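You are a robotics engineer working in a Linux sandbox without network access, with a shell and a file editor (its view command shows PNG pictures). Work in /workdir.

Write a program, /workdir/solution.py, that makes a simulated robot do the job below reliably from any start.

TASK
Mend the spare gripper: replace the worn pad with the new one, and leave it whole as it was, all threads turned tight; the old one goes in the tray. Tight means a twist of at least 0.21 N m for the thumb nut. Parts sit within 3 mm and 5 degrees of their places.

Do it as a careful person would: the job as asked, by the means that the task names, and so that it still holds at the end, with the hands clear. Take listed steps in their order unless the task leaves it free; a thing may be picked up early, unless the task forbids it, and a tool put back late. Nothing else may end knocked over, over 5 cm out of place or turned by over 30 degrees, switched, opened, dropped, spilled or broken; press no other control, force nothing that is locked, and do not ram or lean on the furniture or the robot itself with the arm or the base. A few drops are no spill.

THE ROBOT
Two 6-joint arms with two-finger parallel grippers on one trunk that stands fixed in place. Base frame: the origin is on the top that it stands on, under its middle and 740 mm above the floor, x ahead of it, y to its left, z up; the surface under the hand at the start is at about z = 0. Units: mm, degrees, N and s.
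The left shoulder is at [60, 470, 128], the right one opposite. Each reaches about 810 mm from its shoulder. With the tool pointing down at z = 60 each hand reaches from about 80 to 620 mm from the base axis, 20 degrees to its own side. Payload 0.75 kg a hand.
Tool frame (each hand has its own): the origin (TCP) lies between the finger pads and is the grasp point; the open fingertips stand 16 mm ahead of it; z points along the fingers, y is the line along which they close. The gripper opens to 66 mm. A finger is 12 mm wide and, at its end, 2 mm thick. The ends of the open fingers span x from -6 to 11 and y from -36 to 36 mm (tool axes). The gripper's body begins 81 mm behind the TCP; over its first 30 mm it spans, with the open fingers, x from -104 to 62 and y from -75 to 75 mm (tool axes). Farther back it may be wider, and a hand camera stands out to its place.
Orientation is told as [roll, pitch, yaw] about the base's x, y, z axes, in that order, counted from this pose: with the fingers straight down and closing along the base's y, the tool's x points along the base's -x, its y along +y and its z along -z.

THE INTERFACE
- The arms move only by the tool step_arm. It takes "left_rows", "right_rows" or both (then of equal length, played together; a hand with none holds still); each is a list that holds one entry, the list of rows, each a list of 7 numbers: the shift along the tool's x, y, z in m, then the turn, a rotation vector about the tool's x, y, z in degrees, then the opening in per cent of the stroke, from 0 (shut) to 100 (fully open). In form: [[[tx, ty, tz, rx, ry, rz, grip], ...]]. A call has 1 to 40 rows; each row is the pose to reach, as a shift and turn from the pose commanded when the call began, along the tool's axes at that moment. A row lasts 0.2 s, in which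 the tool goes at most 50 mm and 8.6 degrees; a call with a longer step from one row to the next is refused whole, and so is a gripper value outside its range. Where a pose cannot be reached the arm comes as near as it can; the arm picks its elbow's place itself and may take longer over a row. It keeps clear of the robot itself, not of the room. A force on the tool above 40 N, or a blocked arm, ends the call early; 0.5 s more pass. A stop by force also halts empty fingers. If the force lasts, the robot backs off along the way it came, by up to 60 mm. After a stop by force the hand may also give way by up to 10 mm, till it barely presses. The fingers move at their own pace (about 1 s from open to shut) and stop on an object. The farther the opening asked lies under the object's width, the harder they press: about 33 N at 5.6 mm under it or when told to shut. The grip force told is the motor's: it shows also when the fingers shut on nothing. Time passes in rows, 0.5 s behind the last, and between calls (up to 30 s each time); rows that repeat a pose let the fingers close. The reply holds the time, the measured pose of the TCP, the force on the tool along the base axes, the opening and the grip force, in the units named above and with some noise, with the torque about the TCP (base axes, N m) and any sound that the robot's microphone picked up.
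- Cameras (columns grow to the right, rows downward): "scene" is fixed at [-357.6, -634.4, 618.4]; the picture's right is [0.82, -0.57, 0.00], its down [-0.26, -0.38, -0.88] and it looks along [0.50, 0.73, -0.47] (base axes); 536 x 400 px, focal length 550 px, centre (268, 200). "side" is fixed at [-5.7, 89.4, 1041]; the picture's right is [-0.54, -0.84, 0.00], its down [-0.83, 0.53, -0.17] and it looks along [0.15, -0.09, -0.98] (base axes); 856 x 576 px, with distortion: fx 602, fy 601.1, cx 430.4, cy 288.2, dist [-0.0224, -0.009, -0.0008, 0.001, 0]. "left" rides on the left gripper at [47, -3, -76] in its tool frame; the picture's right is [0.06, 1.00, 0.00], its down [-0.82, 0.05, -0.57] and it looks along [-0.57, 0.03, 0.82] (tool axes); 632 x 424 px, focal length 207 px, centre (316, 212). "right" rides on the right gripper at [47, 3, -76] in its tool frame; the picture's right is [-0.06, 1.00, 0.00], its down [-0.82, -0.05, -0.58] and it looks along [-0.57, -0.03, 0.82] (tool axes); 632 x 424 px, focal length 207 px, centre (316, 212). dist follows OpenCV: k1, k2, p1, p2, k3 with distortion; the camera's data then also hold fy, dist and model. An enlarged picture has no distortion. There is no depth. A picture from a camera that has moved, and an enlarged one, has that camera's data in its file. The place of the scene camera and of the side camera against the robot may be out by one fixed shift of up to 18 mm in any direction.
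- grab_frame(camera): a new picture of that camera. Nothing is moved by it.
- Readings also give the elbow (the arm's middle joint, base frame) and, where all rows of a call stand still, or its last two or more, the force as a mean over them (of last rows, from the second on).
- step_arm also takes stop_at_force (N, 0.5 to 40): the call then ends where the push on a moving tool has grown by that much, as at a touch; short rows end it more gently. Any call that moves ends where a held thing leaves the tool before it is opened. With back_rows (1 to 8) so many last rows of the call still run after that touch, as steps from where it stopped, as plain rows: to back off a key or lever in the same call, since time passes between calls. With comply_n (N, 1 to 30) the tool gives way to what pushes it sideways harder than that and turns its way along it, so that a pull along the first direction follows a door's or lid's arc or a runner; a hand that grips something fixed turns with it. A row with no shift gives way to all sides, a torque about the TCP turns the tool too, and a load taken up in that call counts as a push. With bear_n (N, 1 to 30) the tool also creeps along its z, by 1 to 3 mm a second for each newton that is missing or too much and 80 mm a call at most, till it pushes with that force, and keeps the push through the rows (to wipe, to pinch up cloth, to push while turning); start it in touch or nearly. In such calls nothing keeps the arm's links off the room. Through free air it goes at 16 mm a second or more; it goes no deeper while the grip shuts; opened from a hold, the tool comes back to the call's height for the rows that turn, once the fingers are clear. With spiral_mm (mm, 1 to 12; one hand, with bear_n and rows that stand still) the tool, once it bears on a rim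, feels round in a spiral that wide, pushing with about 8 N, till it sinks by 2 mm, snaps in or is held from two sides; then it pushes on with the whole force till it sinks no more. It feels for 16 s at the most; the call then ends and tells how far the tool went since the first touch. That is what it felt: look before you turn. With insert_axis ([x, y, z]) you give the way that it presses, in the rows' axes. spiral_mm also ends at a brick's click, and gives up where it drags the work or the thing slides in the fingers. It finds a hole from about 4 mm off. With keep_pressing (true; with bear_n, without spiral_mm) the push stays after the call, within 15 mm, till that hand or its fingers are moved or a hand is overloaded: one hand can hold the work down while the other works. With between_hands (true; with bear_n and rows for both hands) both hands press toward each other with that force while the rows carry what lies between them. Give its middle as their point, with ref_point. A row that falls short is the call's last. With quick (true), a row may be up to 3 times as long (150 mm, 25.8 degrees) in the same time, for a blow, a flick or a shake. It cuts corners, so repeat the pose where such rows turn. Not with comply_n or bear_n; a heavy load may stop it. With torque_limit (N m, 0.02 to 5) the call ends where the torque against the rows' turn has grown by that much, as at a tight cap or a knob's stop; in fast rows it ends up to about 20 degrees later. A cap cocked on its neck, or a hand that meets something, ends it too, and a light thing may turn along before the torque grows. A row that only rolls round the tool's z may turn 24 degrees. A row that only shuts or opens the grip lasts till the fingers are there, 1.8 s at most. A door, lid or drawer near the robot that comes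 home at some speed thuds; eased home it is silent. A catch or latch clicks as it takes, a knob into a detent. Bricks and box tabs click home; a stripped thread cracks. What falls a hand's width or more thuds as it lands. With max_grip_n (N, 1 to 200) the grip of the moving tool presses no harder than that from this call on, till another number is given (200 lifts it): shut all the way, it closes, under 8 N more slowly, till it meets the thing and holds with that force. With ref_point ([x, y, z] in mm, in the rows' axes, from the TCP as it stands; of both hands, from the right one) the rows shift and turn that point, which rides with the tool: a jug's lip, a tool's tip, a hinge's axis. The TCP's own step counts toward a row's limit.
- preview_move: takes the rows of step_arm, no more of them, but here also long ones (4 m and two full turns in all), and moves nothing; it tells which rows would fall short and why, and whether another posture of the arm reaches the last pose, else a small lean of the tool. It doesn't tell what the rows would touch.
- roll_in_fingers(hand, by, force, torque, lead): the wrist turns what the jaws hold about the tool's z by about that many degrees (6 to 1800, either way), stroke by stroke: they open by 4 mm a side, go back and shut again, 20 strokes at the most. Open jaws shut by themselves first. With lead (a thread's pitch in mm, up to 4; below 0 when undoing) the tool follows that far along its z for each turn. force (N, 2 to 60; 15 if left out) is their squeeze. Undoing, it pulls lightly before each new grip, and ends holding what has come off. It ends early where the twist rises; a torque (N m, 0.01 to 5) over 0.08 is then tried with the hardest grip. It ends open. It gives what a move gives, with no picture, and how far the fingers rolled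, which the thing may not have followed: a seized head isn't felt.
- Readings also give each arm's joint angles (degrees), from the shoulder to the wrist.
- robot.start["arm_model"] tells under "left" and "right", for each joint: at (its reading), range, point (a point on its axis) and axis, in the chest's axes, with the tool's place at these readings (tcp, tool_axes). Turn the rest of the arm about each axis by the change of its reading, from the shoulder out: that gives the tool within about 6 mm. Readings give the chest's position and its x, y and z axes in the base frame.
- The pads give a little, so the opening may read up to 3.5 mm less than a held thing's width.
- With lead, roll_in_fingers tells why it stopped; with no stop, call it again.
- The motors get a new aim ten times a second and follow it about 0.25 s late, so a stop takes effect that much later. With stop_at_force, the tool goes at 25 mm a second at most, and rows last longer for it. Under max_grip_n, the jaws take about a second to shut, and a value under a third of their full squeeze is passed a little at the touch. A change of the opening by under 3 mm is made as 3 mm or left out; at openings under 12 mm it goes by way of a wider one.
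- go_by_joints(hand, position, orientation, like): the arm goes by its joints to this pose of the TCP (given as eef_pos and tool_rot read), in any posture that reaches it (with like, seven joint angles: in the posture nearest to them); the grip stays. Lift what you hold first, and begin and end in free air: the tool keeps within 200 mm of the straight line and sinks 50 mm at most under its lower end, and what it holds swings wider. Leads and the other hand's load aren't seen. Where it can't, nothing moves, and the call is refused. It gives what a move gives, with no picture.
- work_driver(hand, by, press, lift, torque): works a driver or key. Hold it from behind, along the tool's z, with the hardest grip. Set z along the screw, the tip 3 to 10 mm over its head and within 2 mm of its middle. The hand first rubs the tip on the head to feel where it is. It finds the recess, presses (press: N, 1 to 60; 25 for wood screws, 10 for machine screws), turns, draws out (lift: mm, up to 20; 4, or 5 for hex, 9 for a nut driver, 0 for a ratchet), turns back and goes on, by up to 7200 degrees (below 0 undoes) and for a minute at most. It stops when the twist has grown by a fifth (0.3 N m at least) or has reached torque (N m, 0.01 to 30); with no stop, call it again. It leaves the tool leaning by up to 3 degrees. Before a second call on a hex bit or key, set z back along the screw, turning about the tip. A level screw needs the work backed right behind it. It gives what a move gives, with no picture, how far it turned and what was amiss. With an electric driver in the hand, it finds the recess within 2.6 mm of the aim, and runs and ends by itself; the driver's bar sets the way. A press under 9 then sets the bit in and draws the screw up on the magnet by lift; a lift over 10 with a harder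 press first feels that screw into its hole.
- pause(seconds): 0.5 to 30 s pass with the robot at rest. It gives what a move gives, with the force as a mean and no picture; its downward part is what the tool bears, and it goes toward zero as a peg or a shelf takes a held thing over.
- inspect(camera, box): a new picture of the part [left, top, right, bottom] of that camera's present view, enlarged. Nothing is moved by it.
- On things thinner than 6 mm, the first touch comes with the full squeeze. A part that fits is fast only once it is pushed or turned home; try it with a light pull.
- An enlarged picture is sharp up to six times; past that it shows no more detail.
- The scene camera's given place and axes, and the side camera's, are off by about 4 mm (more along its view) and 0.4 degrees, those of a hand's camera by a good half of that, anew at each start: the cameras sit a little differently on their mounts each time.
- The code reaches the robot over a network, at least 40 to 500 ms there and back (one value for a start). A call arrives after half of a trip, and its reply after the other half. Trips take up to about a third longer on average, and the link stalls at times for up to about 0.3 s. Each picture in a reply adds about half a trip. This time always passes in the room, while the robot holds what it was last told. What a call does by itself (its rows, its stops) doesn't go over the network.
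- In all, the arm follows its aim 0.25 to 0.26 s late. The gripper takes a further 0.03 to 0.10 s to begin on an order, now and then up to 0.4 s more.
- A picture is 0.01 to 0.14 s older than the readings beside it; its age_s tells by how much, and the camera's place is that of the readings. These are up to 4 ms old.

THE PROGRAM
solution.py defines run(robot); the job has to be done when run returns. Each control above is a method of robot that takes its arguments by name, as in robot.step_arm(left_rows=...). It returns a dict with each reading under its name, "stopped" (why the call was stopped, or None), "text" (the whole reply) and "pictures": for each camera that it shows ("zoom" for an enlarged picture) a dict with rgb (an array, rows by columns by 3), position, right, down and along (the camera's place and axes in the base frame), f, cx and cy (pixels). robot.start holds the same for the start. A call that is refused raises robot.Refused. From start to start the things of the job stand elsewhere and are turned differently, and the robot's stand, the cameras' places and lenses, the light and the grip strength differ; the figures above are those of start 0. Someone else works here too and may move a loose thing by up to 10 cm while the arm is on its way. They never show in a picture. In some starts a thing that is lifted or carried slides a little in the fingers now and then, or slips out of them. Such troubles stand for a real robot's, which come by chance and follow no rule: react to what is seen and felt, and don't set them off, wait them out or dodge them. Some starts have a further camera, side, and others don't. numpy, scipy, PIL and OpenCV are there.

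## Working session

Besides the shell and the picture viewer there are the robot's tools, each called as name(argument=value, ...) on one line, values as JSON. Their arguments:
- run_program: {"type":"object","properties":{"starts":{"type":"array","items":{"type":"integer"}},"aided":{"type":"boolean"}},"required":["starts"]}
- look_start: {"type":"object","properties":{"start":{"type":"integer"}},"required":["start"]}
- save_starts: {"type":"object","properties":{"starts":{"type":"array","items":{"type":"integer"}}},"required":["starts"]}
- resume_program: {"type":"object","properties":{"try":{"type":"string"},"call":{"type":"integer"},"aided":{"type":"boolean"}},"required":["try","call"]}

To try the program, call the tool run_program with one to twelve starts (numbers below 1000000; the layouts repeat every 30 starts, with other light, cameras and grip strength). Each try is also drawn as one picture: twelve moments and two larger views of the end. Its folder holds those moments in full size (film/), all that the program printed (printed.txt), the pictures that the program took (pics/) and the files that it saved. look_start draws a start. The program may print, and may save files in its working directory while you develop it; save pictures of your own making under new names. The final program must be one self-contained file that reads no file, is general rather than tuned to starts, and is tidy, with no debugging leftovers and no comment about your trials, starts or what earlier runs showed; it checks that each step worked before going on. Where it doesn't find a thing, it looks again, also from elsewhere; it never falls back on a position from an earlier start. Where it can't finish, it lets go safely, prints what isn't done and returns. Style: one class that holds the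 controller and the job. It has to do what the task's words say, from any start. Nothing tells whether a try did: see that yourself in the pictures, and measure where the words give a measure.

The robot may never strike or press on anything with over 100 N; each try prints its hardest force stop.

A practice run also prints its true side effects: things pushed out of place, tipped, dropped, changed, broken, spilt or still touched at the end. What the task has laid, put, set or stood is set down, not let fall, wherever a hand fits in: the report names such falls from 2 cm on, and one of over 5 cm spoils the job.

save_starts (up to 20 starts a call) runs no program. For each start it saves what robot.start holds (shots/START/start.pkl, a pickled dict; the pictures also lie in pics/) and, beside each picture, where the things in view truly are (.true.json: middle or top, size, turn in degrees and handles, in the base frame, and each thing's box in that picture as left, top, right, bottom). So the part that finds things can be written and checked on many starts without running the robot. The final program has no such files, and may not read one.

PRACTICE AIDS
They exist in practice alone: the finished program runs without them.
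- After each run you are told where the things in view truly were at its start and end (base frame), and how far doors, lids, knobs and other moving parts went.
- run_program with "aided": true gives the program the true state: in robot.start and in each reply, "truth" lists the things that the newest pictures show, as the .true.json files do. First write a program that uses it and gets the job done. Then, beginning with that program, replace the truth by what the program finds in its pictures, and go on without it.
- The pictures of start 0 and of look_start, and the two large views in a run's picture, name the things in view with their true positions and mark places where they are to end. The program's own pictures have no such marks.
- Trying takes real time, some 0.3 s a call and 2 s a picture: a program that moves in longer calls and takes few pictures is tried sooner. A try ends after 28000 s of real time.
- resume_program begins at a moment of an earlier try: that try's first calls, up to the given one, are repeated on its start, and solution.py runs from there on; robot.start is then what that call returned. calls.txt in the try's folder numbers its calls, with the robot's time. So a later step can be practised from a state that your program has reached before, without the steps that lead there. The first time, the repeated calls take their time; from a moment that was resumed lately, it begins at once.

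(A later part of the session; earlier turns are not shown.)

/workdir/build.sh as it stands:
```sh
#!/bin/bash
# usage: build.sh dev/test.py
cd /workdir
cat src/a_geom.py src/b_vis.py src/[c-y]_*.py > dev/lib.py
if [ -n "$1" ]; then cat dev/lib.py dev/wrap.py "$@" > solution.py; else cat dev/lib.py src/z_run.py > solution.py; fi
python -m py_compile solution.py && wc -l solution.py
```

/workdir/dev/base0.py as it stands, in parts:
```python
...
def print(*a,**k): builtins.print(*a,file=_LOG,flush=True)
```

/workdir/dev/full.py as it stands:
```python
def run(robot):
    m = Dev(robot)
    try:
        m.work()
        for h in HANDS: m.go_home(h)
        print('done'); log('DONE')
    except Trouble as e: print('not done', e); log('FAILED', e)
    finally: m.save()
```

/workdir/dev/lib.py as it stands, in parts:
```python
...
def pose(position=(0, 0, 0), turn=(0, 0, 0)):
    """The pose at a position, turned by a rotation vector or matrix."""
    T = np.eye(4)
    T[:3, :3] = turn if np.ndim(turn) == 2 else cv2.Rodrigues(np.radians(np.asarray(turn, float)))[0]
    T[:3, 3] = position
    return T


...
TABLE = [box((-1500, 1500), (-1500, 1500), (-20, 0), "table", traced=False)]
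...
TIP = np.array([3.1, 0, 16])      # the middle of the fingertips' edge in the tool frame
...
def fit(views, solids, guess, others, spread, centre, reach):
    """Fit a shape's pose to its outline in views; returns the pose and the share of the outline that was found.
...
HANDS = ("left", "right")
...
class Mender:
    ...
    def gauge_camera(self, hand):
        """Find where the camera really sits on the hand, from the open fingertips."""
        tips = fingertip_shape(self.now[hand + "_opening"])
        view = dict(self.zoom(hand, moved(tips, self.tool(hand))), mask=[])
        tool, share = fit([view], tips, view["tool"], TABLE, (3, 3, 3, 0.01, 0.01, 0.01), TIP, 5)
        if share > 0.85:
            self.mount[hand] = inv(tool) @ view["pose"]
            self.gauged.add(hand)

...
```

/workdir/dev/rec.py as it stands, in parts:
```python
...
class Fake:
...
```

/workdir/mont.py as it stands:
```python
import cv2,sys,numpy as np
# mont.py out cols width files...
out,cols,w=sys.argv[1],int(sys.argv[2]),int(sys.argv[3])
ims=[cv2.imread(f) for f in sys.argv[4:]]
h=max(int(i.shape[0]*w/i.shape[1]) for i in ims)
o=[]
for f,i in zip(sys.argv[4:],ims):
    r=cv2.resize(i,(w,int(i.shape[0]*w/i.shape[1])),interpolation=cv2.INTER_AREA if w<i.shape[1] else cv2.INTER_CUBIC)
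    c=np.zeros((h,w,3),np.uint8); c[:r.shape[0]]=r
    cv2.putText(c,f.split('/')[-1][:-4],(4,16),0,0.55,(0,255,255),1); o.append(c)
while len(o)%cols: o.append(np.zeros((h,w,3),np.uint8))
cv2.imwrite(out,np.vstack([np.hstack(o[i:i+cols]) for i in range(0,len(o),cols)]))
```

```bash
cd /workdir && grep -v "  fit " runs/017_start24/log.txt | cut -c1-230 | head -230
```

```text
  zero right [ 0.    0.19  0.03 -4.63 -1.31  0.03] rig [287.9  -86.61] -3.95
  zero left [-0.19  0.4  -0.21  1.41  0.21  0.4 ] rig [275.76 -84.85] 0.20
  zero left [-0.61  0.2  -0.23  1.55  0.65  0.02] rig [272.46 -82.97] 0.35
  note tray [ 160.08 -238.88   -0.  ] yaw 75.0 tilt 0.0
  note new pad [363.53 -89.09   0.  ] yaw -105.0 tilt 0.0
=== checkpoint s01 17 t 27.4 real 31
STEP ['worn pad', 'keeper', 'nut'] held {} loose {'tray': [160.0, -239.0, -0.0], 'new pad': [364.0, -89.0, 0.0]} binned False
  zero right [ 1.57  0.14  0.16 -4.52 -1.45 -2.48] rig [272.65 -82.23] 0.22
  zero right [ 1.51  0.08  0.3  -4.67 -1.67 -2.68] rig [273.86 -81.99] 0.39
  settle 1 [-0.61  0.96  0.95  0.14  0.13  0.27]
  turn -300 rise 1.04 F [0.7, 0.3, 4.4] M -0.04 g 28.9 32.9
  settle 1 [-0.11  0.53  1.09  0.05  0.13  0.29]
  turn -300 rise 2.08 F [-4.4, -4.5, 0.1] M -0.05 g 28.9 32.9
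  settle 1 [-1.43 -0.32 -0.75  0.14  0.44  0.34]
  turn -300 rise 3.12 F [-2.4, -4.0, 4.1] M -0.09 g 28.9 32.7
  settle 0 [-0.67 -0.96 -0.48 -0.04  0.33  0.  ]
  turn -300 rise 4.16 F [0.0, -1.5, 1.6] M -0.04 g 28.6 33.3
  settle 0 [-0.48  0.02  0.49  0.18  0.24 -0.  ]
  turn -300 rise 5.19 F [-1.9, -1.2, 1.3] M -0.11 g 28.4 33.3
  settle 0 [-1.19 -0.34  0.9  -0.01  0.33  0.  ]
  turn -300 rise 6.23 F [-0.9, -2.4, 2.4] M -0.04 g 28.1 32.5
  free? False [[-0.4, -1.2, -11.1], [-0.3, -1.9, 5.0]]
  settle 1 [-1.   -0.62  0.16  0.05  0.25  0.34]
  turn -300 rise 7.27 F [-3.1, -3.4, 0.6] M -0.07 g 28.1 33.2
  free? False [[0.4, -0.6, -9.1], [-1.3, -1.9, -0.3]]
  settle 0 [-0.82 -0.5  -0.1   0.13  0.26  0.  ]
  turn -300 rise 8.00 F [-1.0, -1.3, 0.6] M -0.03 g 28.1 33.2
  free? True [[-1.0, -1.3, 0.6], [-0.6, -2.1, -1.5]]
=== checkpoint s02 67 t 140.2 real 150
STEP ['worn pad', 'keeper'] held {'right': 'nut'} loose {'tray': [160.0, -239.0, -0.0], 'new pad': [364.0, -89.0, 0.0]} binned False
  held nut [-0.24  4.72  7.95] tool z in part [ 0.  0. -1.] open 28.1
     truth nut [138.0, -95.0, 72.0] 14.0 0 mine-true [ 4.36 -4.75  0.55] yaw 72.5 tilt 0.6
  sink 3 [-0.08 -0.24 -2.29 -0.49  0.04 -0.01] over floor 7.7 F [-2.8, -2.4, 5.3]
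  lower 4 [-0.92  0.22 -0.66  0.27 -0.    0.17] F [-2.8, -2.4, 5.3] None
=== checkpoint s03 77 t 160.6 real 171
STEP ['worn pad', 'keeper'] held {} loose {'tray': [160.0, -239.0, -0.0], 'new pad': [364.0, -89.0, 0.0], 'nut': [141.0, -100.0, 0.0]} binned False
  zero right [ 1.41  0.09  0.27 -4.68 -1.78 -2.92] rig [274.77 -81.69] 0.54
  settle 0 [-0.59 -0.04 -0.81  0.01  0.09 -0.23]
  held keeper [-0.07  5.79  4.31] tool z in part [-0.    0.03 -1.  ] open 35.4
     truth keeper [270.0, -72.0, 130.0] -90.0 0 mine-true [ 4.91 -3.16 -0.67] yaw 0.6 tilt 2.4
=== checkpoint s04 85 t 176.8 real 190
STEP ['worn pad'] held {'right': 'keeper'} loose {'tray': [160.0, -239.0, -0.0], 'new pad': [364.0, -89.0, 0.0], 'nut': [141.0, -100.0, 0.0]} binned False
  held keeper [-0.09  5.15  9.7 ] tool z in part [-0.    0.04 -1.  ] open 35.4
     truth keeper [272.0, -215.0, 68.0] 180.0 2 mine-true [ 6.69 -3.96 -1.38] yaw 0.5 tilt 0.7
  sink 5 [ 0.12  0.17 -3.2  -0.27  0.14  0.02] over floor 5.9 F [-0.8, -0.9, 5.2]
  lower 6 [-0.88  0.05  1.14  0.33 -0.22  0.26] F [-0.8, -0.9, 5.2] None
=== checkpoint s05 97 t 200.1 real 217
STEP ['worn pad'] held {} loose {'tray': [160.0, -239.0, -0.0], 'new pad': [364.0, -89.0, 0.0], 'nut': [141.0, -100.0, 0.0], 'keeper': [275.0, -220.0, 0.0]} binned False
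  zero right [ 1.59  0.08  0.28 -4.7  -1.72 -2.53] rig [273.62 -81.43] 0.32
  settle 0 [ 0.24 -0.32  0.21  0.17  0.1   0.21]
  held worn pad [-0.13 -0.28 30.17] tool z in part [-0.   -0.01 -1.  ] open 38.9
     truth worn pad [270.0, -34.0, 126.0] -90.0 0 mine-true [ 3.75 -4.06 -0.2 ] yaw 0.1 tilt 0.3
=== checkpoint s06 105 t 218.6 real 238
STEP [] held {'right': 'worn pad'} loose {'tray': [160.0, -239.0, -0.0], 'new pad': [364.0, -89.0, 0.0], 'nut': [141.0, -100.0, 0.0], 'keeper': [275.0, -220.0, 0.0]} binned False
  sight right tray (array([ 159.09, -243.22,    0.36]), 'yaw 78.4 tilt 0.0')
     truth tray [155.0, -234.0, 15.0] -102.0 0 mine-true [ 4.09 -9.23  0.36] yaw 90.4 tilt 0.0
  held worn pad [-0.07 -0.24 30.27] tool z in part [ 0. -0. -1.] open 38.9
     truth worn pad [161.0, -240.0, 94.0] -12.0 1 mine-true [ 3.54 -3.58  0.22] yaw 0.8 tilt 0.9
  sink 4 [ 0.26 -0.42 -2.7  -0.48  0.06 -0.26] over floor 6.6 F [-0.5, -1.5, 5.6]
  lower 5 [-0.98 -0.11  0.36  0.69 -0.04  0.61] F [-0.5, -1.5, 5.6] None
  sight right tray (array([ 158.51, -240.16,    3.22]), 'yaw 78.3 tilt 0.0')
     truth tray [155.0, -234.0, 15.0] -102.0 0 mine-true [ 3.51 -6.16  3.22] yaw 90.3 tilt 0.0
=== checkpoint s07 122 t 247.2 real 271
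STEP [] held {} loose {'new pad': [364.0, -89.0, 0.0], 'nut': [141.0, -100.0, 0.0], 'keeper': [275.0, -220.0, 0.0], 'worn pad': [158.0, -243.0, 4.0], 'tray': [159.0, -240.0, 3.0]} binned True
  next_grip new pad right yaw 90 tilt 0 None
  sight right new pad (array([362.91, -87.71,   0.7 ]), 'yaw -96.0 tilt 0.1')
     truth new pad [353.0, -84.0, 26.0] 173.0 0 mine-true [ 3.47 -3.07  0.7 ] yaw 1.0 tilt 0.1
  next_grip new pad right yaw 90 tilt 0 None
  settle 3 [ 0.27 -0.52 -0.45 -0.07 -0.38  0.04]
  held new pad [-0.11 -1.24 33.6 ] tool z in part [ 0.01 -0.01 -1.  ] open 38.9
     truth new pad [352.0, -85.0, 65.0] 173.0 1 mine-true [ 4.05 -3.71 -0.85] yaw 0.5 tilt 0.8
=== checkpoint s08 133 t 272.6 real 295
STEP [] held {'right': 'new pad'} loose {'nut': [141.0, -100.0, 0.0], 'keeper': [275.0, -220.0, 0.0], 'worn pad': [158.0, -243.0, 4.0], 'tray': [159.0, -240.0, 3.0]} binned True
TROUBLE 134 the new pad has slipped out of the fingers
=== checkpoint t08 134 t 276.1 real 299
=== checkpoint s09 136 t 281.1 real 304
STEP [] held {} loose {'nut': [141.0, -100.0, 0.0], 'keeper': [275.0, -220.0, 0.0], 'worn pad': [158.0, -243.0, 4.0], 'tray': [159.0, -240.0, 3.0]} binned True
  note new pad [361.37 -91.36   0.  ] yaw -90.0 tilt 0.0
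  next_grip new pad right yaw 90 tilt 0 None
  sight right new pad (array([359.49, -91.5 ,  -0.17]), 'yaw -96.4 tilt 0.1')
     truth new pad [350.0, -87.0, 26.0] 173.0 0 mine-true [ 3.07 -3.8  -0.16] yaw 0.6 tilt 0.1
  next_grip new pad right yaw 90 tilt 0 None
  settle 2 [-0.69  0.02  0.07  0.09 -0.    0.06]
  held new pad [-0.12  0.79 30.94] tool z in part [ 0.    0.01 -1.  ] open 38.9
     truth new pad [348.0, -89.0, 62.0] 173.0 1 mine-true [ 4.22 -2.98 -0.7 ] yaw 0.3 tilt 1.0
=== checkpoint s10 148 t 305.4 real 328
STEP [] held {'right': 'new pad'} loose {'nut': [141.0, -100.0, 0.0], 'keeper': [275.0, -220.0, 0.0], 'worn pad': [158.0, -243.0, 4.0], 'tray': [159.0, -240.0, 3.0]} binned True
  zero right [ 1.61  0.14  0.2  -4.71 -1.67 -2.49] rig [273.59 -81.16] 0.30
  held new pad [-0.1   0.79 30.95] tool z in part [-0.    0.01 -1.  ] open 38.9
     truth new pad [272.0, -35.0, 124.0] -90.0 1 mine-true [ 3.42 -2.73  0.89] yaw -0.1 tilt 0.6
  settle 5 [ 0.02 -0.11  0.37 -0.02  0.09  0.09]
  sink 11 [ 0.5  -0.64 -3.76 -0.5   0.02  0.  ] over floor 3.9 F [-1.5, -2.5, 4.9]
  STOP 170 stopped in row 5 (right hand): it sank and bears again, or is held from two sides; the commanded pose is now the measured one [-0.7, -1.2, 3.7]
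  sink 10 [ 0.22  0.13 -0.18 -0.3   0.01  0.07] over floor 7.0 F [-1.6, -3.9, 9.2]
  lower 11 [-0.33 -0.78 -0.01  0.64 -0.18  0.06] F [-1.6, -3.9, 9.2] None
  zero right [ 1.66  0.15  0.17 -4.75 -1.63 -2.36] rig [273.36 -80.99] 0.25
  seat_error new pad [ 0.12  0.09 -0.17 -0.03 -0.04 -0.19]
=== checkpoint s11 185 t 359.9 real 393
STEP ['new pad'] held {} loose {'nut': [141.0, -100.0, 0.0], 'keeper': [275.0, -220.0, 0.0], 'worn pad': [158.0, -243.0, 4.0], 'tray': [159.0, -240.0, 3.0]} binned True
  next_grip keeper right yaw 90 tilt 0 None
  sight right keeper (array([ 272.62, -219.08,   -1.29]), 'yaw -90.7 tilt 0.0')
     truth keeper [274.0, -216.0, 5.0] 179.0 0 mine-true [ 4.62 -3.15 -1.29] yaw 0.3 tilt 0.0
  next_grip keeper right yaw 90 tilt 0 None
  settle 2 [ 0.05 -0.75  0.42 -0.23 -0.   -0.39]
  held keeper [-0.08  5.97  4.16] tool z in part [-0.01  0.04 -1.  ] open 35.4
     truth keeper [273.0, -215.0, 45.0] 179.0 0 mine-true [ 5.8  -3.22 -1.54] yaw 0.5 tilt 2.2
=== checkpoint s12 195 t 384.0 real 415
STEP ['new pad'] held {'right': 'keeper'} loose {'nut': [141.0, -100.0, 0.0], 'worn pad': [158.0, -243.0, 4.0], 'tray': [159.0, -240.0, 3.0]} binned True
TROUBLE 196 the keeper has slipped out of the fingers
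=== checkpoint t12 196 t 386.9 real 418
=== checkpoint s13 198 t 391.9 real 421
STEP ['new pad'] held {} loose {'nut': [141.0, -100.0, 0.0], 'worn pad': [158.0, -243.0, 4.0], 'tray': [159.0, -240.0, 3.0]} binned True
  note keeper [ 276.   -362.67    0.  ] yaw 75.0 tilt 0.0
  next_grip keeper right yaw 90 tilt 0 None
  sight right keeper (array([ 263.18, -357.15,   -1.29]), 'yaw -112.2 tilt 0.0')
     truth keeper [266.0, -357.0, 5.0] 157.0 0 mine-true [ 2.73 -2.42 -1.29] yaw 0.8 tilt 0.0
  next_grip keeper right yaw -90 tilt 0 None
  settle 1 [ 0.36 -0.54  0.16  0.08 -0.24 -0.05]
TROUBLE 209 the keeper has slipped out of the fingers
=== checkpoint t13 209 t 416.9 real 443
=== checkpoint s14 211 t 421.8 real 447
STEP ['new pad'] held {} loose {'nut': [141.0, -100.0, 0.0], 'worn pad': [158.0, -243.0, 4.0], 'tray': [159.0, -240.0, 3.0]} binned True
  note keeper [ 277.47 -356.64    0.  ] yaw 75.0 tilt 0.0
  next_grip keeper right yaw 90 tilt 0 None
  sight right keeper (array([ 263.9 , -351.08,   -1.15]), 'yaw -112.1 tilt 0.0')
     truth keeper [267.0, -351.0, 5.0] 158.0 0 mine-true [ 2.46 -2.34 -1.15] yaw -0.1 tilt 0.0
  next_grip keeper right yaw -90 tilt 0 None
  settle 0 [ 0.49  0.3   0.11  0.1  -0.01  0.05]
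  held keeper [0.12 5.   3.51] tool z in part [ 0.   -0.02 -1.  ] open 35.4
     truth keeper [267.0, -352.0, 45.0] 158.0 0 mine-true [ 2.03 -2.07 -1.62] yaw 0.1 tilt 1.0
=== checkpoint s15 223 t 451.6 real 474
STEP ['new pad'] held {'right': 'keeper'} loose {'nut': [141.0, -100.0, 0.0], 'worn pad': [158.0, -243.0, 4.0], 'tray': [159.0, -240.0, 3.0]} binned True
  zero right [ 1.68  0.16  0.15 -4.75 -1.69 -2.34] rig [273.39 -80.72] 0.24
  held keeper [0.14 4.55 7.79] tool z in part [ 0.    0.02 -1.  ] open 35.4
     truth keeper [272.0, -73.0, 117.0] -90.0 4 mine-true [ 3.43 -4.22  0.59] yaw 0.1 tilt 3.2
  settle 5 [ 0.25 -0.16  0.84  0.22 -0.18 -0.01]
  sink 9 [ 0.06 -0.51 -7.83 -0.98  0.46  0.1 ] over floor -0.6 F [0.1, -2.4, 0.5]
  sink 9 [ 0.14 -0.35 -1.47 -0.3  -0.08 -0.  ] over floor 6.2 F [-2.1, -3.8, 7.4]
  lower 10 [-0.08  0.74  0.85  0.63 -0.06  0.49] F [-2.1, -3.8, 7.4] None
  zero right [ 1.64  0.27 -0.04 -4.76 -1.67 -2.46] rig [274.14 -80.22] 0.33
  seat_error keeper [ 0.08 -0.18 -0.15 -0.18 -0.18 -0.4 ]
=== checkpoint s16 257 t 504.9 real 546
STEP ['new pad', 'keeper'] held {} loose {'nut': [141.0, -100.0, 0.0], 'worn pad': [158.0, -243.0, 4.0], 'tray': [159.0, -240.0, 3.0]} binned True
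  next_grip nut right yaw 120 tilt 0 None
  sight right nut (array([141.05, -98.2 ,   1.1 ]), 'yaw -0.0 tilt 0.0')
     truth nut [137.0, -96.0, 9.0] 14.0 0 mine-true [ 4.05 -2.2   1.1 ] yaw -104.0 tilt 0.0
  next_grip nut right yaw -60 tilt 0 None
  settle 1 [-0.06  0.65 -0.07 -0.03  0.04  0.12]
  held nut [-1.38  2.65  8.41] tool z in part [-0.  0. -1.] open 28.1
     truth nut [138.0, -97.0, 49.0] 14.0 0 mine-true [ 3.06 -2.4   0.32] yaw -104.0 tilt 0.3
=== checkpoint s17 266 t 525.6 real 565
STEP ['new pad', 'keeper'] held {'right': 'nut'} loose {'worn pad': [158.0, -243.0, 4.0], 'tray': [159.0, -240.0, 3.0]} binned True
  zero right [ 1.63  0.19  0.1  -4.77 -1.77 -2.44] rig [274.15 -80.45] 0.34
  held nut [2.52 1.49 8.14] tool z in part [-0.  0. -1.] open 28.1
     truth nut [270.0, -78.0, 125.0] -73.0 0 mine-true [ 3.74 -2.79  1.16] yaw -16.4 tilt 0.3
  settle 5 [ 0.21  0.12 -0.49  0.04  0.04  0.01]
  sink 13 [ 0.89  0.39 -6.28 -0.73  0.27  0.03] over floor 4.2 F [0.3, -0.9, 8.0]
  turn 300 rise 6.96 F [-1.0, -3.2, 4.5] M 0.06 g 28.4 33.0
  free? False [[0.9, 1.2, -12.4], [-1.6, -2.5, 5.8]]
=== checkpoint s18 297 t 577.4 real 631
STEP ['new pad', 'keeper', 'nut'] held {} loose {'worn pad': [158.0, -243.0, 4.0], 'tray': [159.0, -240.0, 3.0]} binned True
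  zero right [ 1.63  0.19  0.11 -4.79 -1.77 -2.45] rig [274.2  -80.51] 0.36
  settle 2 [-1.2   0.09  0.4  -0.01  0.31 -0.1 ]
  turn 300 rise 5.92 F [1.8, 2.6, -1.9] M 0.06 g 28.1 32.4
  settle 0 [ 0.3   0.73 -0.29  0.43  0.12 -0.  ]
  turn 300 rise 4.88 F [0.6, -0.2, -0.1] M 0.03 g 28.1 33.1
  settle 0 [-0.29  1.04 -0.93  0.44  0.12 -0.  ]
  turn 300 rise 3.84 F [0.0, 0.4, -1.0] M 0.08 g 28.1 32.8
  settle 3 [-0.1   0.34  0.25  0.03  0.08 -0.24]
  turn 300 rise 2.80 F [0.9, 2.0, -0.3] M 0.07 g 28.1 32.6
  settle 0 [ 0.09 -0.3  -0.31 -0.07  0.17  0.  ]
  turn 300 rise 1.77 F [-0.3, 0.3, 0.0] M 0.07 g 28.4 33.0
  settle 0 [-0.42  0.32 -0.85 -0.05  0.17  0.  ]
  turn 300 rise 0.73 F [-0.2, 0.3, 0.2] M 0.05 g 28.4 33.5
  settle 2 [-0.51 -0.18 -0.21  0.03  0.21 -0.03]
  STOP 337 stopped in row 13 (right hand): the torque grew by the amount asked; the commanded pose is now the measured one [0.6, -0.5, -1.9]
  turn 300 rise 0.26 F [0.6, -0.5, -1.9] M -0.22 g 28.4 33.2
  settle 1 [-0.78  0.28  0.14  0.07  0.16 -0.51]
  turn 2.5 rise 0.25 F [0.1, -2.3, 0.1] M 0.25 g 28.1 33.2
  turn 2.5 rise 0.25 F [-0.3, -1.5, 2.1] M 0.32 g 28.1 32.8
  turn 2.5 rise 0.24 F [0.3, -1.6, 2.6] M 0.39 g 28.1 33.1
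  turn 2.5 rise 0.23 F [-0.1, -1.8, 2.8] M 0.44 g 28.4 32.8
=== checkpoint s19 347 t 708.5 real 798
STEP ['new pad', 'keeper', 'nut'] held {} loose {'worn pad': [158.0, -243.0, 4.0], 'tray': [159.0, -240.0, 3.0]} binned True
  zero right [ 1.63  0.24  0.01 -4.78 -1.76 -2.46] rig [274.36 -80.11] 0.36
  seat_error new pad [ 0.05  0.05  0.54 -0.21  0.07  0.05]
  seat_error keeper [-0.3   0.17 -0.57  0.23  0.11 -0.07]
  seat_error nut [-0.03 -0.19 -0.28  0.3  -0.03 -0.  ]
  sight right tray (array([ 161.35, -234.84,    0.84]), 'yaw 78.4 tilt 0.0')
     truth tray [155.0, -234.0, 15.0] -102.0 0 mine-true [ 6.35 -0.84  0.84] yaw 90.4 tilt 0.0
DONE
```

```bash
cd /workdir && python mont.py /tmp/m.png 2 632 runs/017_start0/fit001.jpg runs/017_start0/fit002.jpg runs/017_start0/fit006.jpg runs/017_start0/fit008.jpg; cat runs/017_start24/printed.txt; sed -n 130,137p runs/017_start24/calls.txt; sed -n 193,210p runs/017_start24/calls.txt
```

```text
Trying again: the new pad has slipped out of the fingers.
Trying again: the keeper has slipped out of the fingers.
Trying again: the keeper has slipped out of the fingers.
done
130 267.4 s step_arm
131 269.3 s step_arm
132 272.6 s step_arm
133 273.0 s inspect
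134 276.1 s step_arm
135 277.6 s step_arm
136 281.1 s step_arm
137 284.7 s step_arm
193 380.7 s step_arm
194 384.0 s step_arm
195 384.4 s inspect
196 386.9 s step_arm
197 388.4 s step_arm
198 391.9 s step_arm
199 394.4 s step_arm
200 394.8 s grab_frame
201 401.8 s step_arm
202 403.9 s step_arm
203 404.2 s grab_frame
204 404.8 s inspect
205 406.6 s step_arm
206 410.5 s step_arm
207 412.2 s step_arm
208 413.8 s step_arm
209 416.9 s step_arm
210 418.3 s step_arm
```

View /tmp/m.png

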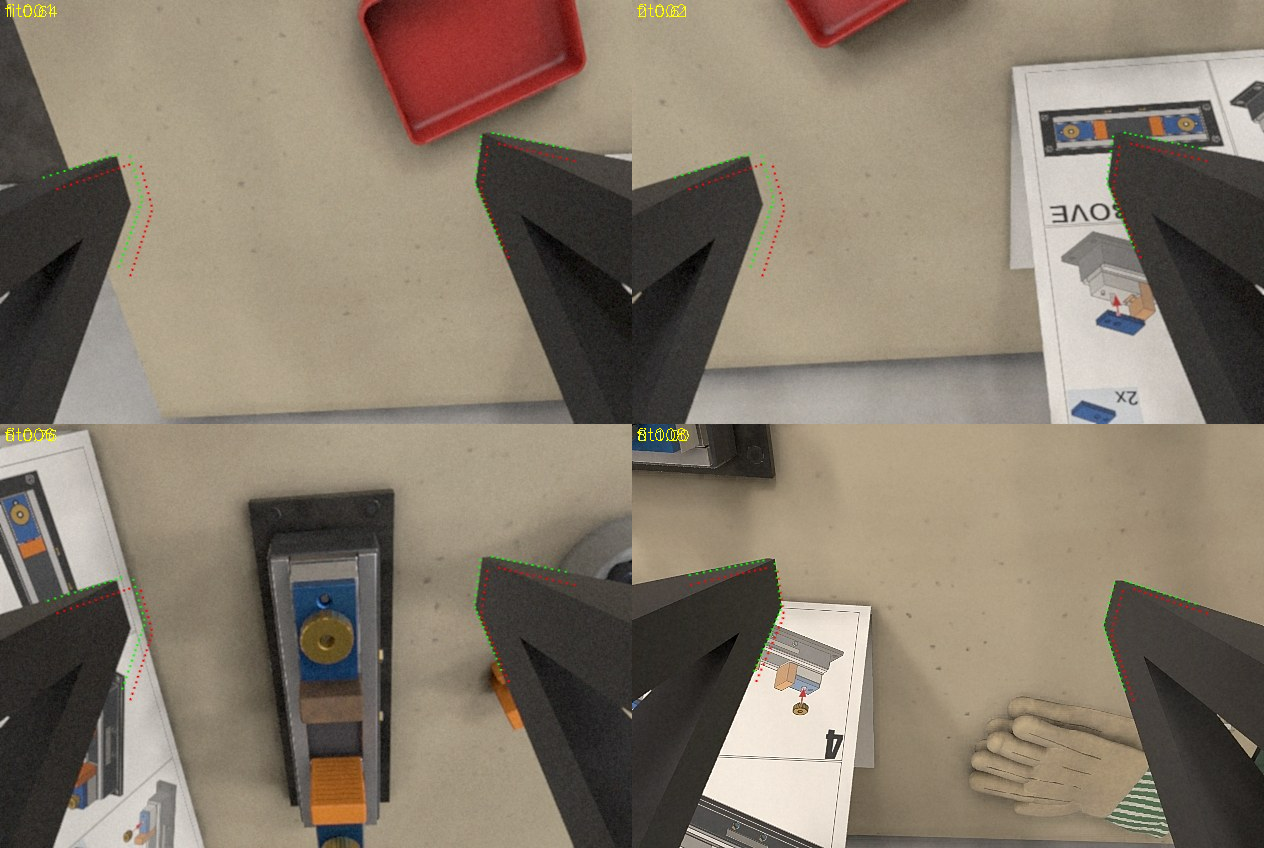

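```bash
cd /workdir && cat dev/rec.py dev/p1.py dev/n3.py; ls runs/017_start0/pics | head -30; cat runs/017_start0/pics/*002*zoom*.json 2>/dev/null | head -30; for r in runs/0*/; do grep -m3 -H "share" $r/log.txt 2>/dev/null | head -1 | cut -c1-110; done | tail -12
```

```text
import sys; sys.path.insert(0,'/workdir/dev')
from lib import *
import pickle
np.set_printoptions(precision=2,suppress=True,linewidth=170)
class Fake:
    def __init__(s,n):
        s.start=pickle.load(open(f'/workdir/shots/{n%30}/start.pkl','rb'))
    def grab_frame(s,camera): return {'pictures':{camera:s.start['pictures'][camera]}}
def replay(run,n,h='right'):
    m=Mender(Fake(n)); R=pickle.load(open(f'/workdir/runs/{run}/rec.pkl','rb')); C=m.reading(h); out=[]; aim=m.angles(h)
    for i,(c,a,r) in enumerate(R):
        q0=m.angles(h); a0=aim; m.now.update(r)
        if c=='step_arm' and h+'_rows' in a:
            row=np.array(a[h+'_rows'][0][-1]); C=C@pose(row[:3]*1000,row[3:6]); q=m.angles(h); aim=m.solve(h,C,q)
            out.append((i+1,len(a[h+'_rows'][0]),q0,a0,q,aim,m.now[h+'_finger_force']))
    return out
if __name__=='__main__':
    for i,n,q0,a0,q,a,f in replay('011_start1',1):
        if 19<i<45 or 79<i<89: print(i,n,'push',a-q0,'moved',q-q0,'lag',a-q)
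from rec import *
from lay import truth
import time
def world(s):
    m=Mender(Fake(s)); T=truth(s); n=min([t for t in T if t['name']=='thumb nut'],key=lambda t:t['centre'][1])['centre']
    m.rig=level((n[0],n[1],0))
    for t in T:
        if t['name']=='new pad': m.loose['new pad']=level(t['centre'][:2]+[0],t['yaw']+90)@pose((0,6.5,0))
        if t['name']=='tray': m.loose['tray']=level(t['centre'][:2]+[0],t['yaw'])
        if t['name']=='leaflet': m.leaflet=moved(LEAFLET,level(t['centre'][:2]+[0],t['yaw']%180-90)@pose((-100,0,0)))
    m.loose.setdefault('tray',level((150,-330,0)))
    m.free=(GROUND[:,0]>20)&(GROUND[:,0]<560)&(abs(GROUND[:,1])<420)
    return m
if __name__=='__main__':
  for s in range(30):
    m=world(s); t=time.time(); o=[]
    for name in('nut','keeper'):
        m.on_rig.remove(name); T=m.placing('right',name,grasp(name),(0,0,0)); m.loose[name]=T; o.append(T[:2,3])
    m.on_rig=[]; print(s,m.rig[:2,3],m.loose['new pad'][:2,3],'park',*o,'tray',m.tray_place('right',grasp('worn pad')) is not None,end=' ')
    for k in range(3):
        try: h,hold,pl=m.next_grip('new pad')
        except Trouble as e: print(e,end=''); break
        print('|',h,'yaw %.0f tilt %.0f room %.0f'%(yaw_of(hold),180-tilt_of(hold),m.room(h,'new pad',m.loose['new pad'],hold,0,m.obstacles('new pad'))),'' if pl is None else pl[:2,3],end=' ')
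        if pl is None: break
        m.loose['new pad']=pl
    print('%.1fs'%(time.time()-t))
from rec import *
import glob
def load(path,n):
    m=Mender.__new__(Mender); m.__dict__.update(pickle.load(open(path,'rb'))); return m
if __name__=='__main__':
  m=load(glob.glob('../runs/012_start2/cp_seen*')[0],2); h='right'
  S=[(a,T) for hh,a,T in m.sightings if hh==h]
  for k in range(4):
    v,w,rig=pickle.load(open(f'../runs/012_start2/jaw{k}.pkl','rb'))
    T,sh=fit([w,v],rig_shape([]),rig,TABLE,np.repeat([4,1],3),JAW_MIDDLE,6); S.append((v['angles'],inv(v['tool'])@T))
  print(m.given_mount[h][:3,3],m.mount[h][:3,3])
  for free in ([0,0,0,0,0,0],[1,1,1,0,0,0],[1,1,1,1,1,1]):
    def res(x,show=False):
        M=m.mount[h]; C=M@pose(turn=x[12:15])@inv(M); C=pose(x[9:12])@C
        r=[gap(m.forward(h,a+x[:6])[0]@C@T@pose(JAW_MIDDLE),level((*x[6:8],0),x[8])@pose(JAW_MIDDLE)) for a,T in S]
        if show: print(np.array(r)); return
        return np.concatenate([*(np.array(r)/np.repeat([1,.25],3)),x[:6]/ZERO_SPREAD,x[9:]/(np.array(free)*np.repeat([5,1],3)+1e-3)])
    x=least_squares(res,np.r_[m.zero[h],m.rig[:2,3],0,np.zeros(6)]).x; print(x); res(x,True)
000_left.json
000_left.png
000_right.json
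000_right.png
000_scene.json
000_scene.png
000_side.json
000_side.png
005_zoom.json
005_zoom.png
006_right.json
006_right.png
008_zoom.json
008_zoom.png
009_right.json
009_right.png
012_zoom.json
012_zoom.png
013_right.json
013_right.png
015_zoom.json
015_zoom.png
016_right.json
016_right.png
019_zoom.json
019_zoom.png
020_right.json
020_right.png
023_zoom.json
023_zoom.png
runs/010_start1//log.txt:  fit 1 share 1.00 moved [-0.43  3.58 -1.15 -0.   -0.    0.  ] at [ 260.6  -326.84  2
runs/011_start1//log.txt:  fit 1 share 1.00 moved [-0.43  3.58 -1.15 -0.   -0.    0.  ] at [ 260.6  -326.84  2
runs/012_start2//log.txt:  fit 1 share 1.00 moved [-2.34  0.4  -2.54  0.   -0.   -0.  ] at [ 216.92 -341.06  3
runs/013_start2//log.txt:  fit 1 share 1.00 moved [-1.55  0.42 -2.52  0.    0.   -0.  ] at [ 217.35 -341.38  3
runs/014_start2//log.txt:  fit 1 share 0.95 moved [ 2.97  0.07  0.69 -0.56 -0.3  -0.1 ] at [277.32 -28.2    0.
runs/015_start2//log.txt:  fit 1 share 0.66 moved [-0.25 -0.26  1.38  0.    0.    0.  ] at [140.57 -58.25   6.
runs/017_start0//log.txt:  fit 1 share 0.64 moved [-2.2  -1.51  0.01  0.   -0.   -0.  ] at [ 216.6  -343.01  3
runs/017_start18//log.txt:  fit 1 share 1.00 moved [ 0.5  -0.22  3.21 -0.    0.    0.  ] at [ 219.7  -342.42  
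runs/017_start24//log.txt:  fit 1 share 1.00 moved [ 0.14  1.71 -3.11 -0.   -0.    0.  ] at [ 219.84 -338.69  
runs/017_start5//log.txt:  fit 1 share 1.00 moved [-2.93  1.67  0.68 -0.   -0.    0.  ] at [ 217.27 -338.43  3
```

```bash
cd /workdir && python - <<'EOF'
import re
p='src/d_see.py'; s=open(p).read()
old=s[s.index("        tool, share = fit([view], tips, view[\"tool\"]"):s.index("        if share > 0.85:")]
new='''        guesses = [pose(depth * view["pose"][:3, 2]) @ view["tool"] for depth in (0, -4, 4, -8, 8)]
        tool, share = max((fit([view], tips, guess, TABLE, (3, 3, 3, 0.01, 0.01, 0.01), TIP, 7) for guess in guesses),
                          key=lambda fitted: fitted[1])
'''
s=s.replace(old,new); open(p,'w').write(s)
EOF
cat >> dev/rec.py <<'EOF'
def _inspect(s,camera,box):
    p=s.start['pictures'][camera]; l,t,r,b=box; k=632/(r-l)
    rgb=cv2.warpAffine(p['rgb'],np.array([[k,0,-l*k+(k-1)/2],[0,k,-t*k+(k-1)/2]]),(632,424),flags=cv2.INTER_CUBIC)
    return {'pictures':{'zoom':dict(p,rgb=rgb,f=p['f']*k,cx=(p['cx']-l)*k,cy=(p['cy']-t)*k)}}
Fake.inspect=_inspect
EOF
python - <<'EOF'
s=open('/workdir/dev/rec.py').read()
i=s.index("if __name__"); j=s.index("def _inspect")
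open('/workdir/dev/rec.py','w').write(s[:i]+s[j:]+s[i:j])
EOF
./build.sh dev/full.py && cd dev && cat > g7.py <<'EOF'
from rec import *
import lib
_f=lib.fit; L=[]
def f(*a):
    r=_f(*a); L.append(r[1]); return r
lib.fit=f
for s in range(30):
    m=Mender(Fake(s)); o=''
    for h in HANDS:
        M=m.mount[h]; L.clear(); m.gauge_camera(h); o+=f'{h} {np.array(L)} {(m.mount[h]-M)[:3,3]}   '
    print(s,o)
EOF
python g7.py
```

```text
1493 solution.py
0 left [1.   0.41 1.   0.58 0.61] [-0.57  1.13 -2.32]   right [0.65 0.94 0.44 0.94 0.24] [-3.42  2.4   4.18]   
1 left [1.   1.   0.52 0.48 0.47] [0.33 0.97 2.56]   right [1.   0.24 1.   0.09 0.36] [ 4.02 -0.55 -0.44]   
2 left [0.98 0.98 0.98 0.41 0.41] [-2.19 -0.84 -1.35]   right [0.94 0.42 0.92 0.36 0.2 ] [-1.6  -0.34 -2.17]   
3 left [0.52 0.58 1.   0.26 1.  ] [ 3.98  0.3  -4.77]   right [0.74 0.47 0.74 0.58 0.56] [0. 0. 0.]   
4 left [1.   1.   1.   0.41 0.33] [ 1.78 -0.31  1.31]   right [0.77 0.74 0.76 0.47 0.53] [0. 0. 0.]   
5 left [1.   1.   0.52 1.   0.47] [ 0.5  -0.84  3.19]   right [0.97 0.94 0.53 0.41 0.27] [-2.91 -1.65  1.15]   
6 left [1.   1.   0.58 0.64 0.56] [ 0.42 -2.78  1.69]   right [0.44 0.5  0.95 0.2  0.5 ] [ 4.04 -1.51 -2.35]   
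7 left [0.89 0.89 0.64 0.42 0.52] [-2.2   2.49  1.71]   right [0.94 0.38 0.94 0.59 0.71] [-0.28 -0.8  -3.29]   
8 left [0.98 0.98 0.56 0.7  0.52] [-1.42 -2.16  2.97]   right [1.   1.   0.5  1.   0.39] [-1.05  0.68  2.36]   
9 left [1.   1.   1.   0.52 0.64] [ 1.09  0.79 -0.  ]   right [1.   0.45 1.   0.35 1.  ] [ 4.01 -0.37 -1.1 ]   
10 left [0.98 0.98 0.98 0.59 0.48] [ 0.2  -0.39 -1.04]   right [0.92 0.92 0.48 0.92 0.42] [-2.   -1.62  2.53]   
11 left [0.97 0.67 0.97 0.55 0.48] [ 1.24 -2.38 -0.32]   right [0.97 0.97 0.45 0.36 0.32] [ 1.74 -0.51  2.2 ]   
12 left [1.   1.   0.56 1.   0.5 ] [-2.44  0.51  4.33]   right [1.   0.23 0.77 0.24 0.67] [ 4.29 -0.78  1.25]   
13 left [1.   1.   0.7  0.53 0.5 ] [-0.26 -2.47  0.33]   right [1.   1.   1.   0.47 0.56] [-0.04  0.06 -0.98]   
14 left [0.52 1.   0.44 1.   0.3 ] [-1.37 -0.38  5.71]   right [0.94 0.95 0.94 0.56 0.35] [ 1.39 -1.51 -0.41]   
15 left [0.5  0.14 1.   0.2  1.  ] [ 4.9  -0.08 -5.4 ]   right [1.   1.   1.   0.52 0.52] [-0.62 -0.47  0.55]   
16 left [1.   0.5  1.   0.12 0.71] [ 3.31 -0.62 -1.47]   right [0.7  1.   0.45 1.   0.45] [-1.56  1.78  3.97]   
17 left [0.95 0.95 0.77 0.52 0.48] [-1.62 -1.47  1.1 ]   right [1.   1.   0.41 0.5  0.35] [-3.21  2.78  1.39]   
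18 left [0.98 0.98 0.41 0.98 0.38] [-2.97 -0.66  2.99]   right [0.98 0.95 0.64 0.71 0.38] [0.46 0.23 3.33]   
19 left [0.7  1.   0.5  0.7  0.38] [-3.4  -3.33  2.83]   right [0.98 0.98 0.7  0.47 0.5 ] [0.03 0.5  1.23]   
20 left [1.   1.   1.   0.56 0.52] [ 1.61 -0.82  0.45]   right [0.92 0.62 0.92 0.44 0.55] [-0.26  0.48 -1.66]   
21 left [1.   1.   1.   0.53 0.48] [-0.17 -0.62  1.09]   right [0.91 0.92 0.89 0.59 0.48] [-0.01  0.17  0.47]   
22 left [1.   1.   1.   0.53 0.56] [0.24 0.46 0.98]   right [1.   1.   0.5  0.5  0.48] [-0.25 -2.4   2.19]   
23 left [1.   0.71 1.   0.47 0.59] [ 3.05 -0.52 -0.13]   right [0.91 0.48 0.91 0.53 0.71] [ 2.06 -1.13 -2.47]   
24 left [1.   1.   0.52 1.   0.44] [-1.21 -0.37  3.49]   right [1.   0.48 1.   0.55 0.52] [ 0.09 -1.73 -2.82]   
25 left [1.   1.   1.   0.58 0.5 ] [ 0.49 -1.27 -0.09]   right [1.   1.   1.   0.52 0.59] [-1.38 -1.23 -0.49]   
26 left [1.   1.   1.   0.5  0.55] [-0.67 -0.49  0.5 ]   right [1.   1.   0.35 1.   0.42] [0.03 1.47 3.27]   
27 left [1.   0.5  1.   0.53 0.5 ] [ 0.25 -4.16 -1.05]   right [1.   1.   1.   0.5  0.52] [-0.79 -0.23  0.78]   
28 left [1.   1.   0.27 1.   0.12] [-4.41 -0.92  2.69]   right [0.92 0.92 0.55 0.89 0.09] [-2.59  0.54  2.46]   
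29 left [1.   1.   1.   0.61 0.59] [-0.49  2.57 -0.32]   right [0.98 0.98 0.48 0.98 0.53] [-1.95  0.97  2.56]   
```

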